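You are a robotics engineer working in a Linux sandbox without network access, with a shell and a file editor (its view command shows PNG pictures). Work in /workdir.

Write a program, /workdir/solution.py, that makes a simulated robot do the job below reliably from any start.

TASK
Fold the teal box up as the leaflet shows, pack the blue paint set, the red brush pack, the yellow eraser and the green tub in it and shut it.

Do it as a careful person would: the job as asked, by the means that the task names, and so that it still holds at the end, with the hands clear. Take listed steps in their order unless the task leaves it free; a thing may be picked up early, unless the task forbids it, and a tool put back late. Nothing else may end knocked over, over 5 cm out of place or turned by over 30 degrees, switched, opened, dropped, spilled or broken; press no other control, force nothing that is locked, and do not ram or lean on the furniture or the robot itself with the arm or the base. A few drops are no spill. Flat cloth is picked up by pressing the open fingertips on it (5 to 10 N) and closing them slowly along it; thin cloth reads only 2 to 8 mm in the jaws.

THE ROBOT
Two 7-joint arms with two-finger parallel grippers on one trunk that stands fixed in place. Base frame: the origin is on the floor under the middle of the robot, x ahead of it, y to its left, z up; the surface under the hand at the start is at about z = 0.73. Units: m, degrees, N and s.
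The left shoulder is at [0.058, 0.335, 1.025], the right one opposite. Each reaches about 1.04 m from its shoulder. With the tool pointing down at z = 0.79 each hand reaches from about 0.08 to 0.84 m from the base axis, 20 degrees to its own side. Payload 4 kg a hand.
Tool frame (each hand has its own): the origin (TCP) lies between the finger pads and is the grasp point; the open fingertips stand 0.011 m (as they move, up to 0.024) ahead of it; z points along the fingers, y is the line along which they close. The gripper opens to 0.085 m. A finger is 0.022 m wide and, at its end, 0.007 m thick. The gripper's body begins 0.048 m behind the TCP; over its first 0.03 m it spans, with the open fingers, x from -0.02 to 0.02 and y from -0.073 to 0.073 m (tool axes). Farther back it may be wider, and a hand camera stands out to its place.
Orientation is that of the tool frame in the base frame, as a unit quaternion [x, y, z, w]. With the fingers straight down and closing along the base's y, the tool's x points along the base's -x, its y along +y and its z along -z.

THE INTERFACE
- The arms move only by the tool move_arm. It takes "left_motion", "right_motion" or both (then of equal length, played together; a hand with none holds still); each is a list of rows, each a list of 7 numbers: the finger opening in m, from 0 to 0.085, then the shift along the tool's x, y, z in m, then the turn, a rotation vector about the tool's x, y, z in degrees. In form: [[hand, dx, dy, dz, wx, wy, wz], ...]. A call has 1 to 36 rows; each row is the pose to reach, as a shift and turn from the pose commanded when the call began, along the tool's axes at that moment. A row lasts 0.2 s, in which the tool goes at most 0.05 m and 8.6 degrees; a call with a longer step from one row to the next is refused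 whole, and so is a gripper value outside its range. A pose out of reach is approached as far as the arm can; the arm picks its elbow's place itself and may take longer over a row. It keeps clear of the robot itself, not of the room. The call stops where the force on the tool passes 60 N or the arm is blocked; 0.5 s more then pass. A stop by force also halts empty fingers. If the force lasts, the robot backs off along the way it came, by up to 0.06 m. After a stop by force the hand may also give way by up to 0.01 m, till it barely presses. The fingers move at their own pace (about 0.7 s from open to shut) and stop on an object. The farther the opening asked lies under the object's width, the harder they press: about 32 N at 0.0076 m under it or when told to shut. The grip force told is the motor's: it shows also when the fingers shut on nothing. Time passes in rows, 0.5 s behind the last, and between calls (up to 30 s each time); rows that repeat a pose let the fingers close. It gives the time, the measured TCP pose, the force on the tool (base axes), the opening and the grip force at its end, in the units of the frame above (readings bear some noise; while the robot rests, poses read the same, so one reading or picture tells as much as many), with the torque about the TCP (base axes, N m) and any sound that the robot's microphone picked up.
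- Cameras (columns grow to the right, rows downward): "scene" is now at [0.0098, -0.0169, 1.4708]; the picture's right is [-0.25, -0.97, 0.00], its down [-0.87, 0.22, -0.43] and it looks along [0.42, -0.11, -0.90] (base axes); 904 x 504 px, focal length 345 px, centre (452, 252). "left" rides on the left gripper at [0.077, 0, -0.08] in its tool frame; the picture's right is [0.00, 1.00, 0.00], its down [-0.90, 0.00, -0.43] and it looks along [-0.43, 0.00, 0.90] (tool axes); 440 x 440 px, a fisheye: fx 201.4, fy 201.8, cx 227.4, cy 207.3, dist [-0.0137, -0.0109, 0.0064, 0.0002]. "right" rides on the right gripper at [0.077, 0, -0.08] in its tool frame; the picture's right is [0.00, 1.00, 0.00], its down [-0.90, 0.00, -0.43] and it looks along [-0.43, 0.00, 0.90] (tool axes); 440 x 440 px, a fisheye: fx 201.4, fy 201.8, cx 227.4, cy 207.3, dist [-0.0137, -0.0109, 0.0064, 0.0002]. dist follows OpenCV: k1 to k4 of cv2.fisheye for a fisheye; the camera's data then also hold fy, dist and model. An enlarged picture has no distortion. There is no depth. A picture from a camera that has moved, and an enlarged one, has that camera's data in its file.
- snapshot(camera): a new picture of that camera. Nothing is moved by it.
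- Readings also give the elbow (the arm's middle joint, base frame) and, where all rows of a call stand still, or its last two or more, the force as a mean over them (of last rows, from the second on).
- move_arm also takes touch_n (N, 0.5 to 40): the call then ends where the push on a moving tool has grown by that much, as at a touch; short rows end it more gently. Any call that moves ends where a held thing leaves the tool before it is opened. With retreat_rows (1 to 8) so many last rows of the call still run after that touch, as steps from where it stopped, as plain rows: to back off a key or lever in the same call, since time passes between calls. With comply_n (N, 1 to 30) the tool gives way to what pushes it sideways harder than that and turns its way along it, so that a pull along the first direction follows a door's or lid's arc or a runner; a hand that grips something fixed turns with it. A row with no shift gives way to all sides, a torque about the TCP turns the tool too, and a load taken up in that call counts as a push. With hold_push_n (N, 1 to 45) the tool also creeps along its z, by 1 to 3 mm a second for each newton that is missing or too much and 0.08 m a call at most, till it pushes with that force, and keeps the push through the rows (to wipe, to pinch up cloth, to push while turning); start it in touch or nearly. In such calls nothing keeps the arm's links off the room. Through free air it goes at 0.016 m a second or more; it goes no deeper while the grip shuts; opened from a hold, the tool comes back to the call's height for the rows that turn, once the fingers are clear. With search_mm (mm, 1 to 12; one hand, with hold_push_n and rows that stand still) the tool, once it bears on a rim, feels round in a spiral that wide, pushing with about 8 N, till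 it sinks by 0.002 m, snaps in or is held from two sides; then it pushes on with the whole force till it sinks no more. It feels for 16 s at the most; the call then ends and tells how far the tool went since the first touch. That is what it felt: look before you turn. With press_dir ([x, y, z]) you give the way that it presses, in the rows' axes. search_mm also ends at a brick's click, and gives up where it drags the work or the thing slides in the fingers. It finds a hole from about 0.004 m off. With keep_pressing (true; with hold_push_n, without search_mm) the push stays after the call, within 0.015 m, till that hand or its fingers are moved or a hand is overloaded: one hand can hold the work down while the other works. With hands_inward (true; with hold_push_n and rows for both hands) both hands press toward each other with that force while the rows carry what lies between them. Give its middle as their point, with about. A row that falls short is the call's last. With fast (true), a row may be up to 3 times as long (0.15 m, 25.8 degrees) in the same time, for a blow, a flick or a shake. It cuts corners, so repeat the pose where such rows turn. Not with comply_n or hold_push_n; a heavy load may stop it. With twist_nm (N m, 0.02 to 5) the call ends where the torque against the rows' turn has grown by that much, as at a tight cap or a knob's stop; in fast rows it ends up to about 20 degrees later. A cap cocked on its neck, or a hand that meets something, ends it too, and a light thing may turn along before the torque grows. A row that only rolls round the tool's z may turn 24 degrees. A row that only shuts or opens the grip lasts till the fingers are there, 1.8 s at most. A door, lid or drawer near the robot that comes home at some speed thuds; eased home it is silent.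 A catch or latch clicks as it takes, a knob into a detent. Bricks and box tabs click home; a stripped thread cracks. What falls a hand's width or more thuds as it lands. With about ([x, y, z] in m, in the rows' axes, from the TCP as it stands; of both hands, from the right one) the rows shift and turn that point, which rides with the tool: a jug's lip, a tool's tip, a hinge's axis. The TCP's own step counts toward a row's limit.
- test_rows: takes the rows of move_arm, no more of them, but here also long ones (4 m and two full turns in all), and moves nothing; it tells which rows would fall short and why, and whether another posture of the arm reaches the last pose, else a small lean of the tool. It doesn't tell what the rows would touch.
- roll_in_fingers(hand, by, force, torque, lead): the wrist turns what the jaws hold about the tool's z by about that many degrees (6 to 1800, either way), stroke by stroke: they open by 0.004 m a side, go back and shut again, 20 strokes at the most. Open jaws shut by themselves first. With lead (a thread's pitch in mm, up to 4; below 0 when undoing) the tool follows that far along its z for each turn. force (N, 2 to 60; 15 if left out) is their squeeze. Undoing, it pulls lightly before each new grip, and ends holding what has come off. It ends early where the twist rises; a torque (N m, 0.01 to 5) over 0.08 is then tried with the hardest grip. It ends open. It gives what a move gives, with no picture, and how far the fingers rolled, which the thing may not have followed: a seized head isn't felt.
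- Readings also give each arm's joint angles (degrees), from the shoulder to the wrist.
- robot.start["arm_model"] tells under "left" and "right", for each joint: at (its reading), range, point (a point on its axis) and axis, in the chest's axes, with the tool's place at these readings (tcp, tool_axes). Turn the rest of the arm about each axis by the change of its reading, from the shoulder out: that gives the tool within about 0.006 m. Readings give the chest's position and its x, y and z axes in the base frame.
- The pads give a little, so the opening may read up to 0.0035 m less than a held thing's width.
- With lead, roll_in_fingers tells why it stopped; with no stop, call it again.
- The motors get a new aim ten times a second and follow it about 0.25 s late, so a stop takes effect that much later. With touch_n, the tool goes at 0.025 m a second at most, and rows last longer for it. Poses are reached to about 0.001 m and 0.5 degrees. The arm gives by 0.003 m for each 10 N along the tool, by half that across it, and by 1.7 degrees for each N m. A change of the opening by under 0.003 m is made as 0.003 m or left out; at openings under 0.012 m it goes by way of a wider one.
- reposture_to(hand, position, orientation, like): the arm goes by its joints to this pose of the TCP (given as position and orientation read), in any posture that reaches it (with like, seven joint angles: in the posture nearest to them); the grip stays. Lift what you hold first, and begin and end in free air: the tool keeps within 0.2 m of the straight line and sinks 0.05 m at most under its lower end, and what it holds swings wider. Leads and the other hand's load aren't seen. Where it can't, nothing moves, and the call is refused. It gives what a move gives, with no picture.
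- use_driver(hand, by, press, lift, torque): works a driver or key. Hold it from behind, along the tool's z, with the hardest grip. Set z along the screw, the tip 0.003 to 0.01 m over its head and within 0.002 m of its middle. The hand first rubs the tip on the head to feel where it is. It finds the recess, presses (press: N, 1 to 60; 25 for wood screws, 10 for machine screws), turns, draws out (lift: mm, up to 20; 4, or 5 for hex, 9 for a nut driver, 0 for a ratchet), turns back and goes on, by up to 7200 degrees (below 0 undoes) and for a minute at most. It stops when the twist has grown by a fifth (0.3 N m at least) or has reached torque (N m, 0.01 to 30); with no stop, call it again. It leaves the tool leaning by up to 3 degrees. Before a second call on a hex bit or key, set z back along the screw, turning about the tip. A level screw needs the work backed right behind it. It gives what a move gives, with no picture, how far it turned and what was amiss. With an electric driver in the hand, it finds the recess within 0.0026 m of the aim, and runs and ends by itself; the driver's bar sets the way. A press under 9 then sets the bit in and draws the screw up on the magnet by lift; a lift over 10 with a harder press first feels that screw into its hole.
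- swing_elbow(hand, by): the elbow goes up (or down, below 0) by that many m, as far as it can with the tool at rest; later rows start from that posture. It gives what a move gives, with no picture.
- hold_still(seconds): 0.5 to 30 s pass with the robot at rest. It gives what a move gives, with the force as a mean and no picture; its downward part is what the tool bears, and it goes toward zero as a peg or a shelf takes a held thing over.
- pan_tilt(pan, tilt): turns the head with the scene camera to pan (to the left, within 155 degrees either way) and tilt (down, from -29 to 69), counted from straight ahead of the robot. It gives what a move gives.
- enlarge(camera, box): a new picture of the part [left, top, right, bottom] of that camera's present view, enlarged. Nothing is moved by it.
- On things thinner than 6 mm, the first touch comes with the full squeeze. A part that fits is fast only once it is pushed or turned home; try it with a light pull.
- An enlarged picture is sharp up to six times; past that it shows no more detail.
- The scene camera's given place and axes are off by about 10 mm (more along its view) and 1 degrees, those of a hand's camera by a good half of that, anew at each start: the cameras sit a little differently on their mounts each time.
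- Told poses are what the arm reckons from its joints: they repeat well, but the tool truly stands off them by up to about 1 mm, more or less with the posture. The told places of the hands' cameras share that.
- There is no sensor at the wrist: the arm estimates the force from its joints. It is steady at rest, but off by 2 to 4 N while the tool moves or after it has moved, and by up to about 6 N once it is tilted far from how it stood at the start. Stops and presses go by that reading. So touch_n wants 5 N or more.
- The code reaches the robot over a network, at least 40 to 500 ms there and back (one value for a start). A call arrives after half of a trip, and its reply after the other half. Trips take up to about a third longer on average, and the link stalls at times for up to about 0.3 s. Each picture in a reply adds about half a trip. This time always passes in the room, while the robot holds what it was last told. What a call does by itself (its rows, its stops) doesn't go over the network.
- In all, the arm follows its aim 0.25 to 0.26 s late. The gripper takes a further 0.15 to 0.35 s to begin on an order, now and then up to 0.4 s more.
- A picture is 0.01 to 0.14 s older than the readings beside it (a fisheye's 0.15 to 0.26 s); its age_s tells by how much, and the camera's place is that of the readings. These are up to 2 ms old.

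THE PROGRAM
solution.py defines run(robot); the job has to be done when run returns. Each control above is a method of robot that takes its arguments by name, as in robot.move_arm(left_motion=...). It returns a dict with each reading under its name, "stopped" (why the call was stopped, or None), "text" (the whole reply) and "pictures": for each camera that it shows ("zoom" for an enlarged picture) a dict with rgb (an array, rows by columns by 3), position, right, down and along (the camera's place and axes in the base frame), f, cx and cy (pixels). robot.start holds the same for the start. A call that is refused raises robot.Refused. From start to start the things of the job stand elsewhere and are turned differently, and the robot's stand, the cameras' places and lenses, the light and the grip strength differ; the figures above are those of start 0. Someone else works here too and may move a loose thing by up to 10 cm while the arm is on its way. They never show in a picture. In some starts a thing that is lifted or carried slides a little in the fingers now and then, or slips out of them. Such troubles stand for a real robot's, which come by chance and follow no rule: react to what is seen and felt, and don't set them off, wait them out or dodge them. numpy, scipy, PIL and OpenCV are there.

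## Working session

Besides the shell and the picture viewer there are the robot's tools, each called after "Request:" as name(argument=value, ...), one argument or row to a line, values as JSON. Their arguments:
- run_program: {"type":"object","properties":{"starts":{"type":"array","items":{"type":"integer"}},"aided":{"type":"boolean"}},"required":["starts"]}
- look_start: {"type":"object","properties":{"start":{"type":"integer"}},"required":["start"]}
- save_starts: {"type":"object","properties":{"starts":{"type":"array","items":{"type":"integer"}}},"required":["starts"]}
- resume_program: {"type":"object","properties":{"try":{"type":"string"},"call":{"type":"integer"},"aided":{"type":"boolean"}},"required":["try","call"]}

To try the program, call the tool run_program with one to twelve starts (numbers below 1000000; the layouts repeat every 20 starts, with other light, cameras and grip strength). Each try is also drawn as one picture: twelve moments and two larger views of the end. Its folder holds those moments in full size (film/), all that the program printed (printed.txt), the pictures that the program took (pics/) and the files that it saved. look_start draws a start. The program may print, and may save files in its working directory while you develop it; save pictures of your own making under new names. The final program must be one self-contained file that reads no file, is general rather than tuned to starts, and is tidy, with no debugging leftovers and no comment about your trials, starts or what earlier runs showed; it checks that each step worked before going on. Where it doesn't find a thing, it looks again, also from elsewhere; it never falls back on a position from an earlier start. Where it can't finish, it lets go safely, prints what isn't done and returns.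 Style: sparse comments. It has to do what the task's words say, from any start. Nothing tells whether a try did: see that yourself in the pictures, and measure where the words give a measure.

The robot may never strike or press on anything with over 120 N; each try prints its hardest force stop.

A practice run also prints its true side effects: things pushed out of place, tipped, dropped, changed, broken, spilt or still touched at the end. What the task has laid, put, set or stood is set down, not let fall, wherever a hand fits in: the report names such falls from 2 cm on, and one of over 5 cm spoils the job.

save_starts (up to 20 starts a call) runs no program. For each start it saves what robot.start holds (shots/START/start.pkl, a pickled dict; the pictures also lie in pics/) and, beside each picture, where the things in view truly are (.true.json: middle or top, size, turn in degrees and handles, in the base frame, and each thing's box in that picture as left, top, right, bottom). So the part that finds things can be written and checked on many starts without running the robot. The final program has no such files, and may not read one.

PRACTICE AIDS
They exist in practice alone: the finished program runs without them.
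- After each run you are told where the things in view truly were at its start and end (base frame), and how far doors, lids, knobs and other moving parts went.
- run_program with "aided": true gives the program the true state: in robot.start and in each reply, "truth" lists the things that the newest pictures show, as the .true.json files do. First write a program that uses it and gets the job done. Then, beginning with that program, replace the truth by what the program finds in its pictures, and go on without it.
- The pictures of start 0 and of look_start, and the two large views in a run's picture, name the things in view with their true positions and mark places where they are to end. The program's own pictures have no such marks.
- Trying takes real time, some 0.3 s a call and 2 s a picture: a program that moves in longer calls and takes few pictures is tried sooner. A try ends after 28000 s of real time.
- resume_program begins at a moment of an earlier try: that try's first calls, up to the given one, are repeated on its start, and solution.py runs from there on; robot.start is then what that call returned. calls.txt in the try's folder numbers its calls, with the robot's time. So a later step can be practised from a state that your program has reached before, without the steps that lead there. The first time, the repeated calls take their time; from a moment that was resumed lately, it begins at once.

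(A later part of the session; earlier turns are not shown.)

View /workdir/tmp/m.png

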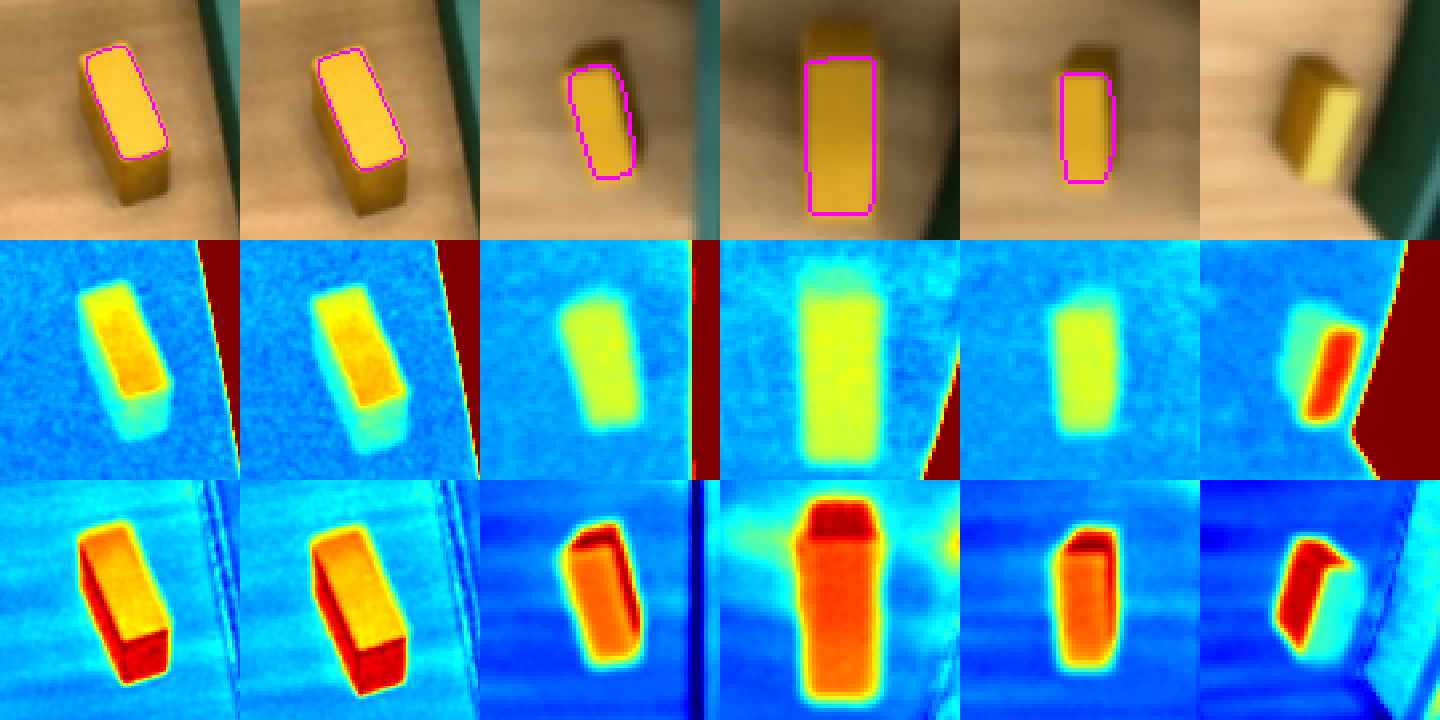

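```bash
cd /workdir && cat src/c_view.py && cat tmp/t44.py
```

```text
class View:
    """A picture with its camera. error is the camera's turn (degrees) and shift (mm) in its mount's axes."""

    def __init__(self, picture, error, mount=np.eye(3)):
        self.picture, self.mount = picture, mount
        self.rgb = cv2.GaussianBlur(np.asarray(picture['rgb'], np.float32), (0, 0), 0.7)
        self.hsv = cv2.cvtColor(self.rgb, cv2.COLOR_RGB2HSV)
        r, g, b = cv2.split(self.rgb)
        self.chroma = g - r
        self.teal = np.clip((g - r) / (g + r + 20) * 6 - 0.4, 0, 1)
        self.correct(error)

    def correct(self, error):
        p, M = self.picture, self.mount
        self.eye = p['position'] + M @ error[3:] / 1000
        self.R = M @ Rot.from_rotvec(error[:3], degrees=True).as_matrix() @ M.T @ np.column_stack(
            [p['right'], p['down'], p['along']])

    def project(self, points):
        p, c = self.picture, (points - self.eye) @ self.R
        if p.get('model') == 'fisheye':
            r = np.hypot(c[..., 0], c[..., 1]) + 1e-9
            t = np.arctan2(r, c[..., 2])
            scale = t * np.polyval([*p['dist'][::-1], 1], t * t) / r
        else:
            scale = 1 / np.maximum(c[..., 2], 1e-3)
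        return c[..., :2] * scale[..., None] * [p['f'], p.get('fy') or p['f']] + [p['cx'] - 0.5, p['cy'] - 0.5]

    def ground(self, uv, z, guess):
        """The point at height z that is seen at uv."""
        return np.r_[least_squares(lambda p: self.project(np.r_[p, z]) - uv, guess[:2]).x, z]

    def pixels_per_mm(self, point):
        return self.picture['f'] / np.linalg.norm(point - self.eye) / 1000

    @staticmethod
    def sample(image, uv):
        return np.nan_to_num(map_coordinates(image, [uv[..., 1], uv[..., 0]], order=1, cval=np.nan))

    def edges(self, points, tangents, normals):
        uv = self.project(points)
        n = (self.project(points + tangents * 1e-3) - uv)[:, ::-1] * [1, -1]
        n *= np.sign(np.sum(n * (self.project(points + normals * 1e-3) - uv), 1))[:, None]
        return uv, n / (np.linalg.norm(n, axis=1, keepdims=True) + 1e-9)

    def contrast(self, edges, off):
        """For each edge point: teal off px inside it, and not teal as far outside."""
        uv, n = self.edges(*edges)
        inside = np.all((uv > off) & (uv < np.array(self.teal.shape[::-1]) - off - 1), 1)
        return (self.sample(self.teal, uv - n * off) - self.sample(self.teal, uv + n * off)) * inside

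    def match(self, edges, reach):
        """Which edge points have the end of a teal face within reach px, where that is, and across what direction."""
        uv, n = self.edges(*edges)
        s = np.arange(-reach - 2, reach + 2.01, 0.5)
        line = uv[:, None] + s[:, None] * n[:, None]
        chroma, teal = self.sample(self.chroma, line), self.sample(self.teal, line)
        drop = chroma[:, :-4] - chroma[:, 4:]
        valid = (teal[:, :-8] > 0.6) & (np.minimum(teal[:, 6:-2], teal[:, 8:]) < 0.4)
        i = np.argmax(drop[:, 2:-2] * valid * np.exp(-(s[4:-4] / (1.5 * reach)) ** 2), 1)
        rows = np.arange(len(i))
        a, b, c = (drop[rows, i + k] for k in (1, 2, 3))
        at = s[i + 4] + 0.5 * np.clip((c - a) / np.maximum(4 * b - 2 * a - 2 * c, 1e-3), -1, 1)
        ok = valid[rows, i] & (b > 10) & np.all((line >= 0) & (line <= np.array(self.teal.shape[::-1]) - 1), (1, 2))
        return ok, (uv + at[:, None] * n)[ok], n[ok]

    def search(self, box, fold, panels=PANELS):
        """The box's pose that fits best, on grids of (span mm, step mm, span degrees, step degrees)."""
        for span, step, swing, notch in ((120, 12, 24, 4), (12, 4, 4.5, 1.5)):
            teal = cv2.GaussianBlur(self.teal, (0, 0), 0.4 * step * self.pixels_per_mm(box.o))
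            points, _, normals = (a[::3] for a in outline(box, fold, self.eye, panels))
            pairs = np.array([points - normals * step / 1000, points + normals * step / 1000]) - box.o
            grid = np.arange(-span, span + 1, step) / 1000
            places = box.o + np.array([(x, y, 0) for x in grid for y in grid])
            found = []
            for a in np.arange(-swing, swing + 0.1, notch):
                seen = self.sample(teal, self.project(places[:, None, None] + pairs @ turn(EZ, a).T))
                score = np.mean(seen[:, 0] * (1.3 - seen[:, 1]), 1)
                found.append((score.max(), a, places[score.argmax()]))
            _, a, o = max(found, key=lambda f: f[0])
            box = Frame(o, wrap(box.yaw + a))
        return box

    def scan(self, box, fold, ranges, off):
        """Sets the folds named in ranges to the values there that fit best."""
        names, off = descendants(next(iter(ranges))), max(1.5, off * self.pixels_per_mm(box.o))
        trials = [dict(zip(ranges, values)) for values in product(*ranges.values())]
        fold.update(max(trials, key=lambda t: self.contrast(outline(box, {**fold, **t}, self.eye, names), off).sum()))

    def refine(self, box, fold, names=(), panels=PANELS):
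        """Fits the box's pose and the folds named; returns the pose and the number of edge points that agree."""
        start = np.array([0, 0, 0] + [fold[n] for n in names], float)

        def edges(x):
            frame = Frame(box.o + [x[0] / 1000, x[1] / 1000, 0], box.yaw + x[2])
            return frame, outline(frame, {**fold, **dict(zip(names, x[3:]))}, self.eye, panels)

        def misfit(x):
            return np.r_[np.sum((self.project(edges(x)[1][0][ok]) - uv) * n, 1), (x - start) / 10]

        x = start
        for reach in (5, 3, 1.8):
            ok, uv, n = self.match(edges(x)[1], max(2, round(reach * self.pixels_per_mm(box.o))))
            fit = least_squares(misfit, x, loss='cauchy', f_scale=0.8, max_nfev=12)
            x = fit.x
        fold.update(zip(names, x[3:]))
        return edges(x)[0], int(np.sum(np.abs(fit.fun[:len(uv)]) < 1.2))

    def patches(self, good):
        """The outlines of the largest patches in the good's colour, without and with their glare and shade."""
        (low, high), (h, s, v) = good.hues, cv2.split(self.hsv)
        hue = (h - low) % 360 < high - low
        masks = [cv2.morphologyEx(np.uint8(hue & (s > good.saturation * k) & (v > dark)), cv2.MORPH_OPEN, np.ones((3, 3)))
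                 for k, dark in ((1, 25), (0.55, 4))]
        for mask in masks:
            labels = cv2.connectedComponents(cv2.dilate(mask, np.ones((7, 7))))[1] * mask
            sure = np.bincount(labels[masks[0] > 0], minlength=1)
            largest = [i for i in np.argsort(-sure)[:3] if sure[i] > 36]
            for group in [[i] for i in largest] + [largest[:2]] * (len(largest) > 1):
                yield cv2.convexHull(np.argwhere(np.isin(labels, group))[:, ::-1].astype(np.int32))[:, 0]

    def surround(self, hull):
        """The shares of grey and of teal around a patch."""
        patch = cv2.fillConvexPoly(np.zeros(self.teal.shape, np.uint8), hull, 1)
        ring = cv2.dilate(patch, np.ones((17, 17))) > cv2.dilate(patch, np.ones((7, 7)))
        return np.mean(self.hsv[ring, 1] < 0.28), np.mean(self.teal[ring] > 0.6)

    def fit(self, hull, corners, start):
        """The pose on start's level in which corners fill the hull, and the misfit in mm."""
        ways = np.array([(cosd(a), sind(a)) for a in range(0, 360, 10)]).T
        extent, scale = np.max(hull @ ways, 0) + 0.5, self.pixels_per_mm(start.o)
        frame = lambda x: Frame(start.o + [x[0] / 1000, x[1] / 1000, 0], start.yaw + x[2])

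        def misfit(x):
            over = (np.max(self.project(frame(x).world(corners)) @ ways, 0) - extent) / scale
            return np.r_[over - np.clip(np.median(over), -1.5, 2.5), x[2] / 200]

        best = least_squares(misfit, np.zeros(3), loss='soft_l1', f_scale=0.7, max_nfev=25)
        return frame(best.x), np.mean(np.abs(best.fun))


def calibrate(box, views):
    """Fits the flat blank's pose and each camera's error to (camera, view) pairs."""
    cameras = list(dict(views))
    spread = np.array([50, 50, 10] + [1, 1, 1, 9, 9, 9] * len(cameras))

    def apply(x):
        for camera, view in views:
            view.correct(x[3:].reshape(-1, 6)[cameras.index(camera)])
        return Frame(box.o + [x[0] / 1000, x[1] / 1000, 0], box.yaw + x[2])

    def misfit(x):
        points = outline(apply(x), FLAT, box.o + EZ)[0]
        return np.concatenate([np.sum((view.project(points[ok]) - uv) * n, 1)
                               for (_, view), (ok, uv, n) in zip(views, matches)] + [x / spread])

    x = np.zeros(len(spread))
    seen = [view.search(box, FLAT) for _, view in views]
    box = seen[-1]
    for reach in (8, 5, 3, 2):
        matches = [view.match(outline(at, FLAT, view.eye), reach) for (_, view), at in zip(views, seen)]
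        fit = least_squares(misfit, x, loss='cauchy', f_scale=reach / 4, x_scale=spread, max_nfev=25)
        x = fit.x
        seen = [apply(x)] * len(views)
    close = np.split(np.abs(fit.fun[:-len(x)]) < 1, np.cumsum([len(m[1]) for m in matches])[:-1])
    return seen[0], dict(zip(cameras, x[3:].reshape(-1, 6))), [int(c.sum()) for c in close]
import sys,json,glob,numpy as np,cv2
sys.path.insert(0,'/workdir')
import solution as S
from PIL import Image
def view(f):
    j=json.load(open(f[:-4]+'.json')); p={k:(np.array(v) if isinstance(v,list) and k!='dist' else v) for k,v in j.items()}
    p['rgb']=np.array(Image.open(f).convert('RGB')); return S.View(p,np.zeros(6))
if __name__=='__main__':
  g=S.GOODS[2]; tiles=[]
  for n,(u,v_) in (('360_zoom',(330,288)),('359_zoom',(772,287)),('363_left',(195,197)),('372_left',(230,198)),('387_left',(187,195)),('390_left',(337,218))):
    v=view('runs/077_start113/pics/%s.png'%n); s=S.Eyes(None).find_good(g,v,0.73)
    r=45 if 'zoom' in n else 30; c=(slice(v_-r,v_+r),slice(u-r,u+r)); h,sa,va=cv2.split(v.hsv[c])
    print(n,s and (s.at.o.round(3),s.size,round(s.misfit,1)),'table',np.median(h[:8]).round(),np.median(sa[:8]).round(2),np.median(va[:8]).round(),'mid',v.hsv[v_,u].round(2))
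    a=np.ascontiguousarray(v.rgb.astype(np.uint8))
    for k in v.patches(g): cv2.polylines(a,[k],True,(255,0,255))
    f=lambda x: cv2.cvtColor(cv2.applyColorMap(np.uint8(np.clip(x,0,1)*255),cv2.COLORMAP_JET),cv2.COLOR_BGR2RGB)
    tiles.append(np.vstack([cv2.resize(x,(240,240),interpolation=cv2.INTER_NEAREST) for x in (a[c],f((h-25)/30),f((sa-.3)/.7))]))
  Image.fromarray(np.hstack(tiles)).save('tmp/m.png')
```

```bash
cd /workdir && cat src/c_eyes.py
```

```text
class Table:
    """The table seen from above: the blank's patch, the front edge, and the room between the other things."""
    CELL, CORNER = 0.005, np.array([0.1, -0.9])

    def __init__(self, view, z):
        cells = np.moveaxis(np.indices((180, 320)), 0, -1) * self.CELL + self.CORNER
        uv = view.project(np.dstack([cells, np.full(cells.shape[:2], z)]))
        _, labels, stats, _ = cv2.connectedComponentsWithStats((view.sample(view.teal, uv) > 0.6).astype(np.uint8))
        patch = (labels == 1 + np.argmax(np.r_[stats[1:, 4], 0])).astype(np.uint8)
        self.blank, self.z = cells[patch > 0], z
        if len(self.blank) * self.CELL ** 2 < 0.05:
            raise Failed('finding the blank')
        grown = lambda n: cv2.dilate(patch, np.ones((n, n))) > 0
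        h, s, v = (view.sample(channel, uv) for channel in cv2.split(view.hsv))
        wood = [np.median(c[grown(15) & ~grown(5)]) for c in (h, s, v)]
        free = grown(5) | (abs(h - wood[0]) < 7) & (abs(s - wood[1]) < 0.14) & (v > 0.6 * wood[2])
        x, ahead = cells[:, 0, 0], abs(cells[0, :, 1]) < 0.35
        self.edge = max(x[(free[:, ahead].mean(1) < 0.5) & (x < self.blank[:, 0].mean() - 0.08)], default=x[0])
        free = cv2.morphologyEx((free | (x < self.edge + 0.02)[:, None]).astype(np.uint8), cv2.MORPH_CLOSE, np.ones((3, 3)))
        distance = lambda m: cv2.distanceTransform(m, cv2.DIST_L2, 5) * self.CELL * 1000
        self.distance = distance(free) - distance(1 - free)

    def room(self, points):
        """The distance in mm from each point to the nearest thing."""
        return map_coordinates(self.distance, ((points[:, :2] - self.CORNER) / self.CELL).T, order=1, mode='nearest')

    def guesses(self):
        centre = self.blank.mean(0)
        along = np.linalg.svd(self.blank - centre, full_matrices=False)[2][0]
        return [Frame([*(centre + 0.066 * d), self.z], np.degrees(np.arctan2(-d[0], d[1]))) for d in (along, -along)]


class Seen:
    """A good as it lies: the middle of its foot, its size that way up, and points of other goods in its frame."""

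    def __init__(self, at, size, misfit):
        self.at, self.size, self.misfit, self.others = at, size, misfit, np.zeros((0, 3))

    def taken(self, x, dx, dy):
        """The points of other goods within dx mm of x along this one, and within dy mm of its middle line."""
        return self.others[(abs(self.others[:, 0] - x) < dx) & (abs(self.others[:, 1]) < dy)]


class Eyes:
    # How near an edge to look (mm), the angles to try, and by how much the fold can have come undone.
    SCANS = {'side': (1.3, np.arange(-4, 125, 1.5), 45), 'front ear': (1.3, np.arange(-40, 130, 1.5), 45),
             'back ear': (1.3, np.arange(-40, 130, 1.5), 45), 'wing': (1.3, np.arange(-8, 125, 1.5), 45),
             'flap': (2, np.arange(-40, 115, 2), 45), 'back': (3, np.arange(-2, 100, 4), 120),
             'lid': (3, np.arange(-4, 100, 2), 120), 'front': (1.5, np.arange(0, 100, 2), 120)}

    def __init__(self, robot):
        self.robot, self.scene = robot, None
        self.error = {camera: np.zeros(6) for camera in ('scene', *HANDS)}

    def view(self, camera, mount=np.eye(3)):
        return View(self.robot.snapshot(camera=camera)['pictures'][camera], self.error[camera], mount)

    def zoom(self, centre, half):
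        """The scene camera's view of half mm to either side of centre."""
        size = np.array(self.scene.teal.shape[::-1])
        half = np.minimum(half * self.scene.pixels_per_mm(centre) * size / size[0], size / 2)
        middle = np.clip(self.scene.project(centre), half, size - half)
        box = [int(v) for v in (*(middle - half), *(middle + half))]
        return View(self.robot.enlarge(camera='scene', box=box)['pictures']['zoom'], self.error['scene'])

    def find_blank(self, z):
        self.scene = self.view('scene')
        guesses = Table(self.scene, z).guesses()
        return max((self.scene.refine(self.scene.search(b, FLAT), FLAT) for b in guesses), key=lambda f: f[1])[0]

    def calibrate(self, box, views):
        """Returns the blank's pose, or None if the views don't agree on it."""
        box, errors, support = calibrate(box, views)
        if min(support) < 70:
            return None
        self.error = errors
        self.scene.correct(errors['scene'])
        return box

    def find_box(self, box, fold, names):
        """Returns the box's pose and sets the folds named."""
        known = [n for n in PANELS if not any(n in descendants(m) for m in names)]
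        for _ in range(3):
            view = self.zoom(box.world([0, -70, 20]), 400)
            near, support = view.refine(box, fold, (), known)
            far, more = view.refine(view.search(box, fold, known), fold, (), known)
            if more > 1.1 * support + 5 and not far.near(box, 4, 2):
                box = far
                continue
            joint = ('back', 'lid') if 'lid' in names else ()
            for group in [joint] * bool(joint) + [(n,) for n in names if n not in joint]:
                offs, angles, undone = zip(*(self.SCANS[n.rstrip('+-')] for n in group))
                view.scan(near, fold, {n: a[a > fold[n] - u] for n, a, u in zip(group, angles, undone)}, offs[0])
            box, support = view.refine(near, fold, names)
            if support > 40:
                return box
        raise Failed('finding the box')

    def find_good(self, good, view, table, expected=None):
        """Looks for the good on the board, the table, the box's floor or its wall."""
        found = []
        for hull in view.patches(good):
            grey, teal = view.surround(hull)
            doubts = {CARD: 0, 53: 1} if teal > 0.3 else {0: 3 * max(0, grey - 0.55), 12: 3 * max(0, 0.55 - grey)}
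            for level, doubt in doubts.items():
                z = table + level / 1000
                o = view.ground((hull.min(0) + hull.max(0)) / 2, z + good.size[2] / 2000, view.eye + view.R[:, 2] * 0.3)
                for size in good.postures()[:1 if level > 12 else None]:
                    for yaw in (0,) if good.round and size == good.size else (0, 45, 90, 135):
                        at, misfit = view.fit(hull, good.corners(size), Frame([*o[:2], z], yaw))
                        away = 0 if expected is None else np.linalg.norm((at.o - expected)[:2])
                        found.append(Seen(at, size, misfit + (size != good.size) + doubt + 8 * away))
        best = min(found, key=lambda seen: seen.misfit, default=None)
        return best if best and best.misfit < 4 else None

    def find_others(self, goods, view, table):
        """Points all over those of the goods that are in view."""
        points = [np.zeros((0, 3))]
        for good in goods:
            seen = self.find_good(good, view, table)
            if seen:
                corners = seen.at.world(good.corners(seen.size))
                points.append(np.linspace(corners[:, None], corners, 30).reshape(-1, 3))
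        return np.vstack(points)

    def find_held(self, good, view, held):
        """Where the good is in the fingers: where it should be, unless it is clearly seen to have slid."""
        fits = [view.fit(hull, good.corners(held.size), held.at) for hull in view.patches(good)]
        return min([(held.at, 1.0)] + [f for f in fits if f[0].near(held.at, 45)], key=lambda f: f[1])[0]
```

```bash
cd /workdir && cat src/b_model.py && cat tmp/t42.py && cat src/mk.py
```

```text
CARD = 2.6
EAR_FOOT = 85


def mirrored(half):
    return [(-x, y) for x, y in half[:1]] + half + [(-x, y) for x, y in half[:0:-1]]


def blank():
    """name: (parent, outline as it lies flat); an outline runs anticlockwise and begins with its crease."""
    shapes = {
        'floor': (None, mirrored([(81.5, -86.6), (81.5, 86.6)])),
        'front': ('floor', mirrored([(82, 86.6), (82, 137.8)])),
        'top': ('front', mirrored([(82, 137.8), (82, 144.5)])),
        'inner': ('top', mirrored([(78.5, 144.5), (76.5, 194.7), (63, 194.7), (61, 197.2), (28, 197.2), (26, 194.7)])),
        'back': ('floor', mirrored([(-82, -86.6), (-82, -137.7)])),
        'lid': ('back', mirrored([(-77.5, -137.7), (-77.5, -300.7)])),
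        'flap': ('lid', mirrored([(-72.4, -300.7), (-60.4, -343.7)])),
        # The white label on the lid's outer face has the teal round it, so its outline runs the other way.
        'label': ('lid', mirrored([(70, -145.3), (70, -290)]))}
    ear = lambda end: [(EAR_FOOT, 83.3), (130.8, 83.3), (130.8, end - 20), (120, end), (EAR_FOOT, end)]
    for s, tag in ((-1, '-'), (1, '+')):
        for name, parent, outline, e in (
                ('side', 'floor', [(81.5, 83.3), (81.5, -83.3), (132.7, -83.3), (132.7, 83.3)], 1),
                ('front ear', 'side' + tag, ear(143.7), 1), ('back ear', 'side' + tag, ear(141.5), -1),
                ('wing', 'lid', [(77.5, -142.7), (77.5, -295), (120, -278), (120, -190), (109.5, -170.7),
                                 (101.5, -158.2), (91.5, -148.2)], 1)):
            points = [(s * x, e * y) for x, y in outline]
            shapes[name + tag] = parent, points if s * e > 0 else points[1::-1] + points[:1:-1]
    return shapes


class Panel:
    def __init__(self, parent, outline):
        corners = np.array([(x, y, CARD / 2) for x, y in outline])
        self.parent, self.pivot, self.axis = parent, corners[0], corners[1] - corners[0]
        points, tangents = [], []
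        for a, b in zip(corners, np.roll(corners, -1, 0)):
            if abs(a[0]) == abs(b[0]) == EAR_FOOT:
                continue
            length = np.linalg.norm(b - a)
            for s in np.linspace(0, 1, int(length / 5) + 2)[1:-1]:
                points.append(a + (b - a) * s)
                tangents.append((b - a) / length)
        self.points, self.tangents = np.array(points), np.array(tangents)


PANELS = {name: Panel(*shape) for name, shape in blank().items()}
FLAT = dict.fromkeys(PANELS, 0.0)


def descendants(name):
    return [name] + [d for n, p in PANELS.items() if p.parent == name for d in descendants(n)]


def outline(box, fold, eye, names=PANELS):
    """Points on the edges of the faces that look toward eye, the edges' directions and their outward normals."""
    placed = {'floor': (np.eye(3), np.zeros(3))}

    def place(name):
        if name not in placed:
            panel = PANELS[name]
            (R, t), bend = place(panel.parent), turn(panel.axis, fold[name])
            placed[name] = R @ bend, t + R @ (panel.pivot - bend @ panel.pivot)
        return placed[name]

    parts, eye = [], box.local(eye)
    for name in names:
        (R, t), panel = place(name), PANELS[name]
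        points, tangents = panel.points @ R.T + t, panel.tangents @ R.T
        face = R[:, 2] * np.sign(R[:, 2] @ (eye - points[0]))
        if name != 'label' or face @ R[:, 2] < 0:
            parts.append((points + face * CARD / 2, tangents, panel.tangents[:, [1, 0, 2]] * [1, -1, 0] @ R.T))
    points, tangents, normals = map(np.vstack, zip(*parts))
    return box.world(points), tangents @ box.R.T, normals @ box.R.T


class Good:
    """size is (along the fingers' width, between the fingers, height); place and heading are in the box frame."""

    def __init__(self, name, size, place, heading, hues, saturation):
        self.name, self.size, self.place, self.heading = name, size, place, heading
        self.hues, self.saturation, self.round = hues, saturation, size[0] == size[1]

    def postures(self):
        """Its size upright, then as it may lie after a fall."""
        if self.round:
            return [self.size, self.size[::-1]]
        return [self.size] + [s for s in permutations(self.size) if s[0] > s[1] and s[2] != self.size[2] and s[2] < 40]

    def corners(self, size):
        x, y, z = np.array(size) / 2
        ring = [(cosd(a), sind(a)) for a in range(0, 360, 15)]
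        if not self.round:
            return np.array(list(product((-x, x), (-y, y), (0, 2 * z))))
        if size == self.size:
            return np.array([(x * c, y * s, h) for c, s in ring for h in (0, 2 * z)])
        return np.array([(end, y * c, z + z * s) for c, s in ring for end in (-x, x)])


GOODS = (Good('red brush pack', (128, 26, 18), (0, -57), 0, (-12, 18), 0.42),
         Good('blue paint set', (112, 52, 21), (0, -3), 0, (205, 250), 0.33),
         Good('yellow eraser', (34, 44, 18), (-28, 47), 90, (41, 62), 0.62),
         Good('green tub', (36, 36, 37), (29, 47), 90, (85, 146), 0.2))
import sys,glob,pickle,os,numpy as np,time
sys.path.insert(0,'/workdir')
import solution as S
from PIL import Image
from scipy.spatial.transform import Rotation as Rot
from multiprocessing import Pool
def one(d):
    out=[]
    idx=pickle.load(open(d+'/index.pkl','rb')); k=pickle.load(open(d+'/stage7.pkl','rb')); z=k['box'][1][2]
    fs=sorted(glob.glob(d+'/pics/*left.png')); es=[e for e in idx if e['name']=='left']
    for f,e in zip(fs[::-1],es[::-1]):
        if 'inspect' not in e['where']: continue
        R=Rot.from_quat(e['last']['left_orientation']).as_matrix(); p=np.array(e['last']['left_position'])
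        v=S.View(dict(e['cam'],rgb=np.array(Image.open(f).convert('RGB'))),np.array(k['error']['left']),R)
        g=min((g for g in S.GOODS if g.name in e['things']),key=lambda g:np.linalg.norm(np.array(e['things'][g.name]['centre'][:2])-p[:2])); t=e['things'][g.name]
        if g.name not in e['fresh']: continue
        t0=time.process_time(); s=S.Eyes(None).find_good(g,v,z,p)
        out.append((os.path.basename(d),os.path.basename(f),g.name,t['foot_top_z'][0]*1000-730,t['tilt'],s and (s.at.o[2]-z)*1000,s and s.misfit,s and s.size==g.size,s and np.linalg.norm(s.at.o[:2]-t['centre'][:2])*1000,time.process_time()-t0))
    return out
ds=[d for d in sorted(glob.glob('/workdir/runs/0[5-7]*')) if os.path.exists(d+'/index.pkl') and os.path.exists(d+'/stage7.pkl') and int(os.path.basename(d)[:3])>=58]
with Pool(4) as P: R=sum(P.map(one,ds),[])
bad=[r for r in R if r[5] is None or abs(r[5]-r[3])>5 or (not r[7] and r[4] in (0,180)) or r[8]>8]
for r in bad: print(*[round(x,1) if isinstance(x,float) else x for x in r])
print(len(R),len(bad),'cpu',np.mean([r[9] for r in R]))
"""mk.py [truth|eyes|final] [run stage [last]] -> solution.py"""
import sys, glob, pickle, base64, py_compile
mode = sys.argv[1]; rd = lambda n: open('/workdir/src/' + n + '.py').read()
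parts = {'truth': ['a_core', 't_truth', 'd_job', 'z_dev'], 'eyes': ['a_core', 'b_model', 'c_view', 'c_eyes', 'd_job', 'e_run', 'z_dev'], 'final': ['a_core', 'b_model', 'c_view', 'c_eyes', 'd_job', 'e_run']}[mode]
s = ''.join(map(rd, parts))
if len(sys.argv) > 2:
    if sys.argv[2] != '-':
        d = sorted(glob.glob('/workdir/runs/%s*' % sys.argv[2]))[0]; b = open('%s/stage%s.pkl' % (d, sys.argv[3]), 'rb').read(); n = pickle.loads(b)['n']
        s += '\nSTAGE, FIRST, KEPT = %s, %d, %r\n' % (sys.argv[3], n, base64.b64encode(b).decode()); print('resume', d.split('/')[-1], 'call', n)
    if len(sys.argv) > 4: s += 'LAST = %s\n' % sys.argv[4]
open('/workdir/solution.py', 'w').write(s); py_compile.compile('/workdir/solution.py', doraise=True); print(len(s.split('\n')), 'lines')
```

```bash
cd /workdir && OMP_NUM_THREADS=1 python3 tmp/t44.py
```

```text
360_zoom None table 34.0 0.54 162.0 mid [ 45.62   0.77 253.58]
359_zoom None table 34.0 0.54 163.0 mid [ 44.97   0.78 254.32]
363_left None table 34.0 0.48 136.0 mid [ 42.77   0.85 224.7 ]
372_left None table 34.0 0.54 100.0 mid [ 42.56   0.87 185.69]
387_left None table 34.0 0.47 147.0 mid [ 42.7    0.86 219.65]
390_left None table 33.0 0.44 216.0 mid [ 46.42   0.65 220.53]
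```

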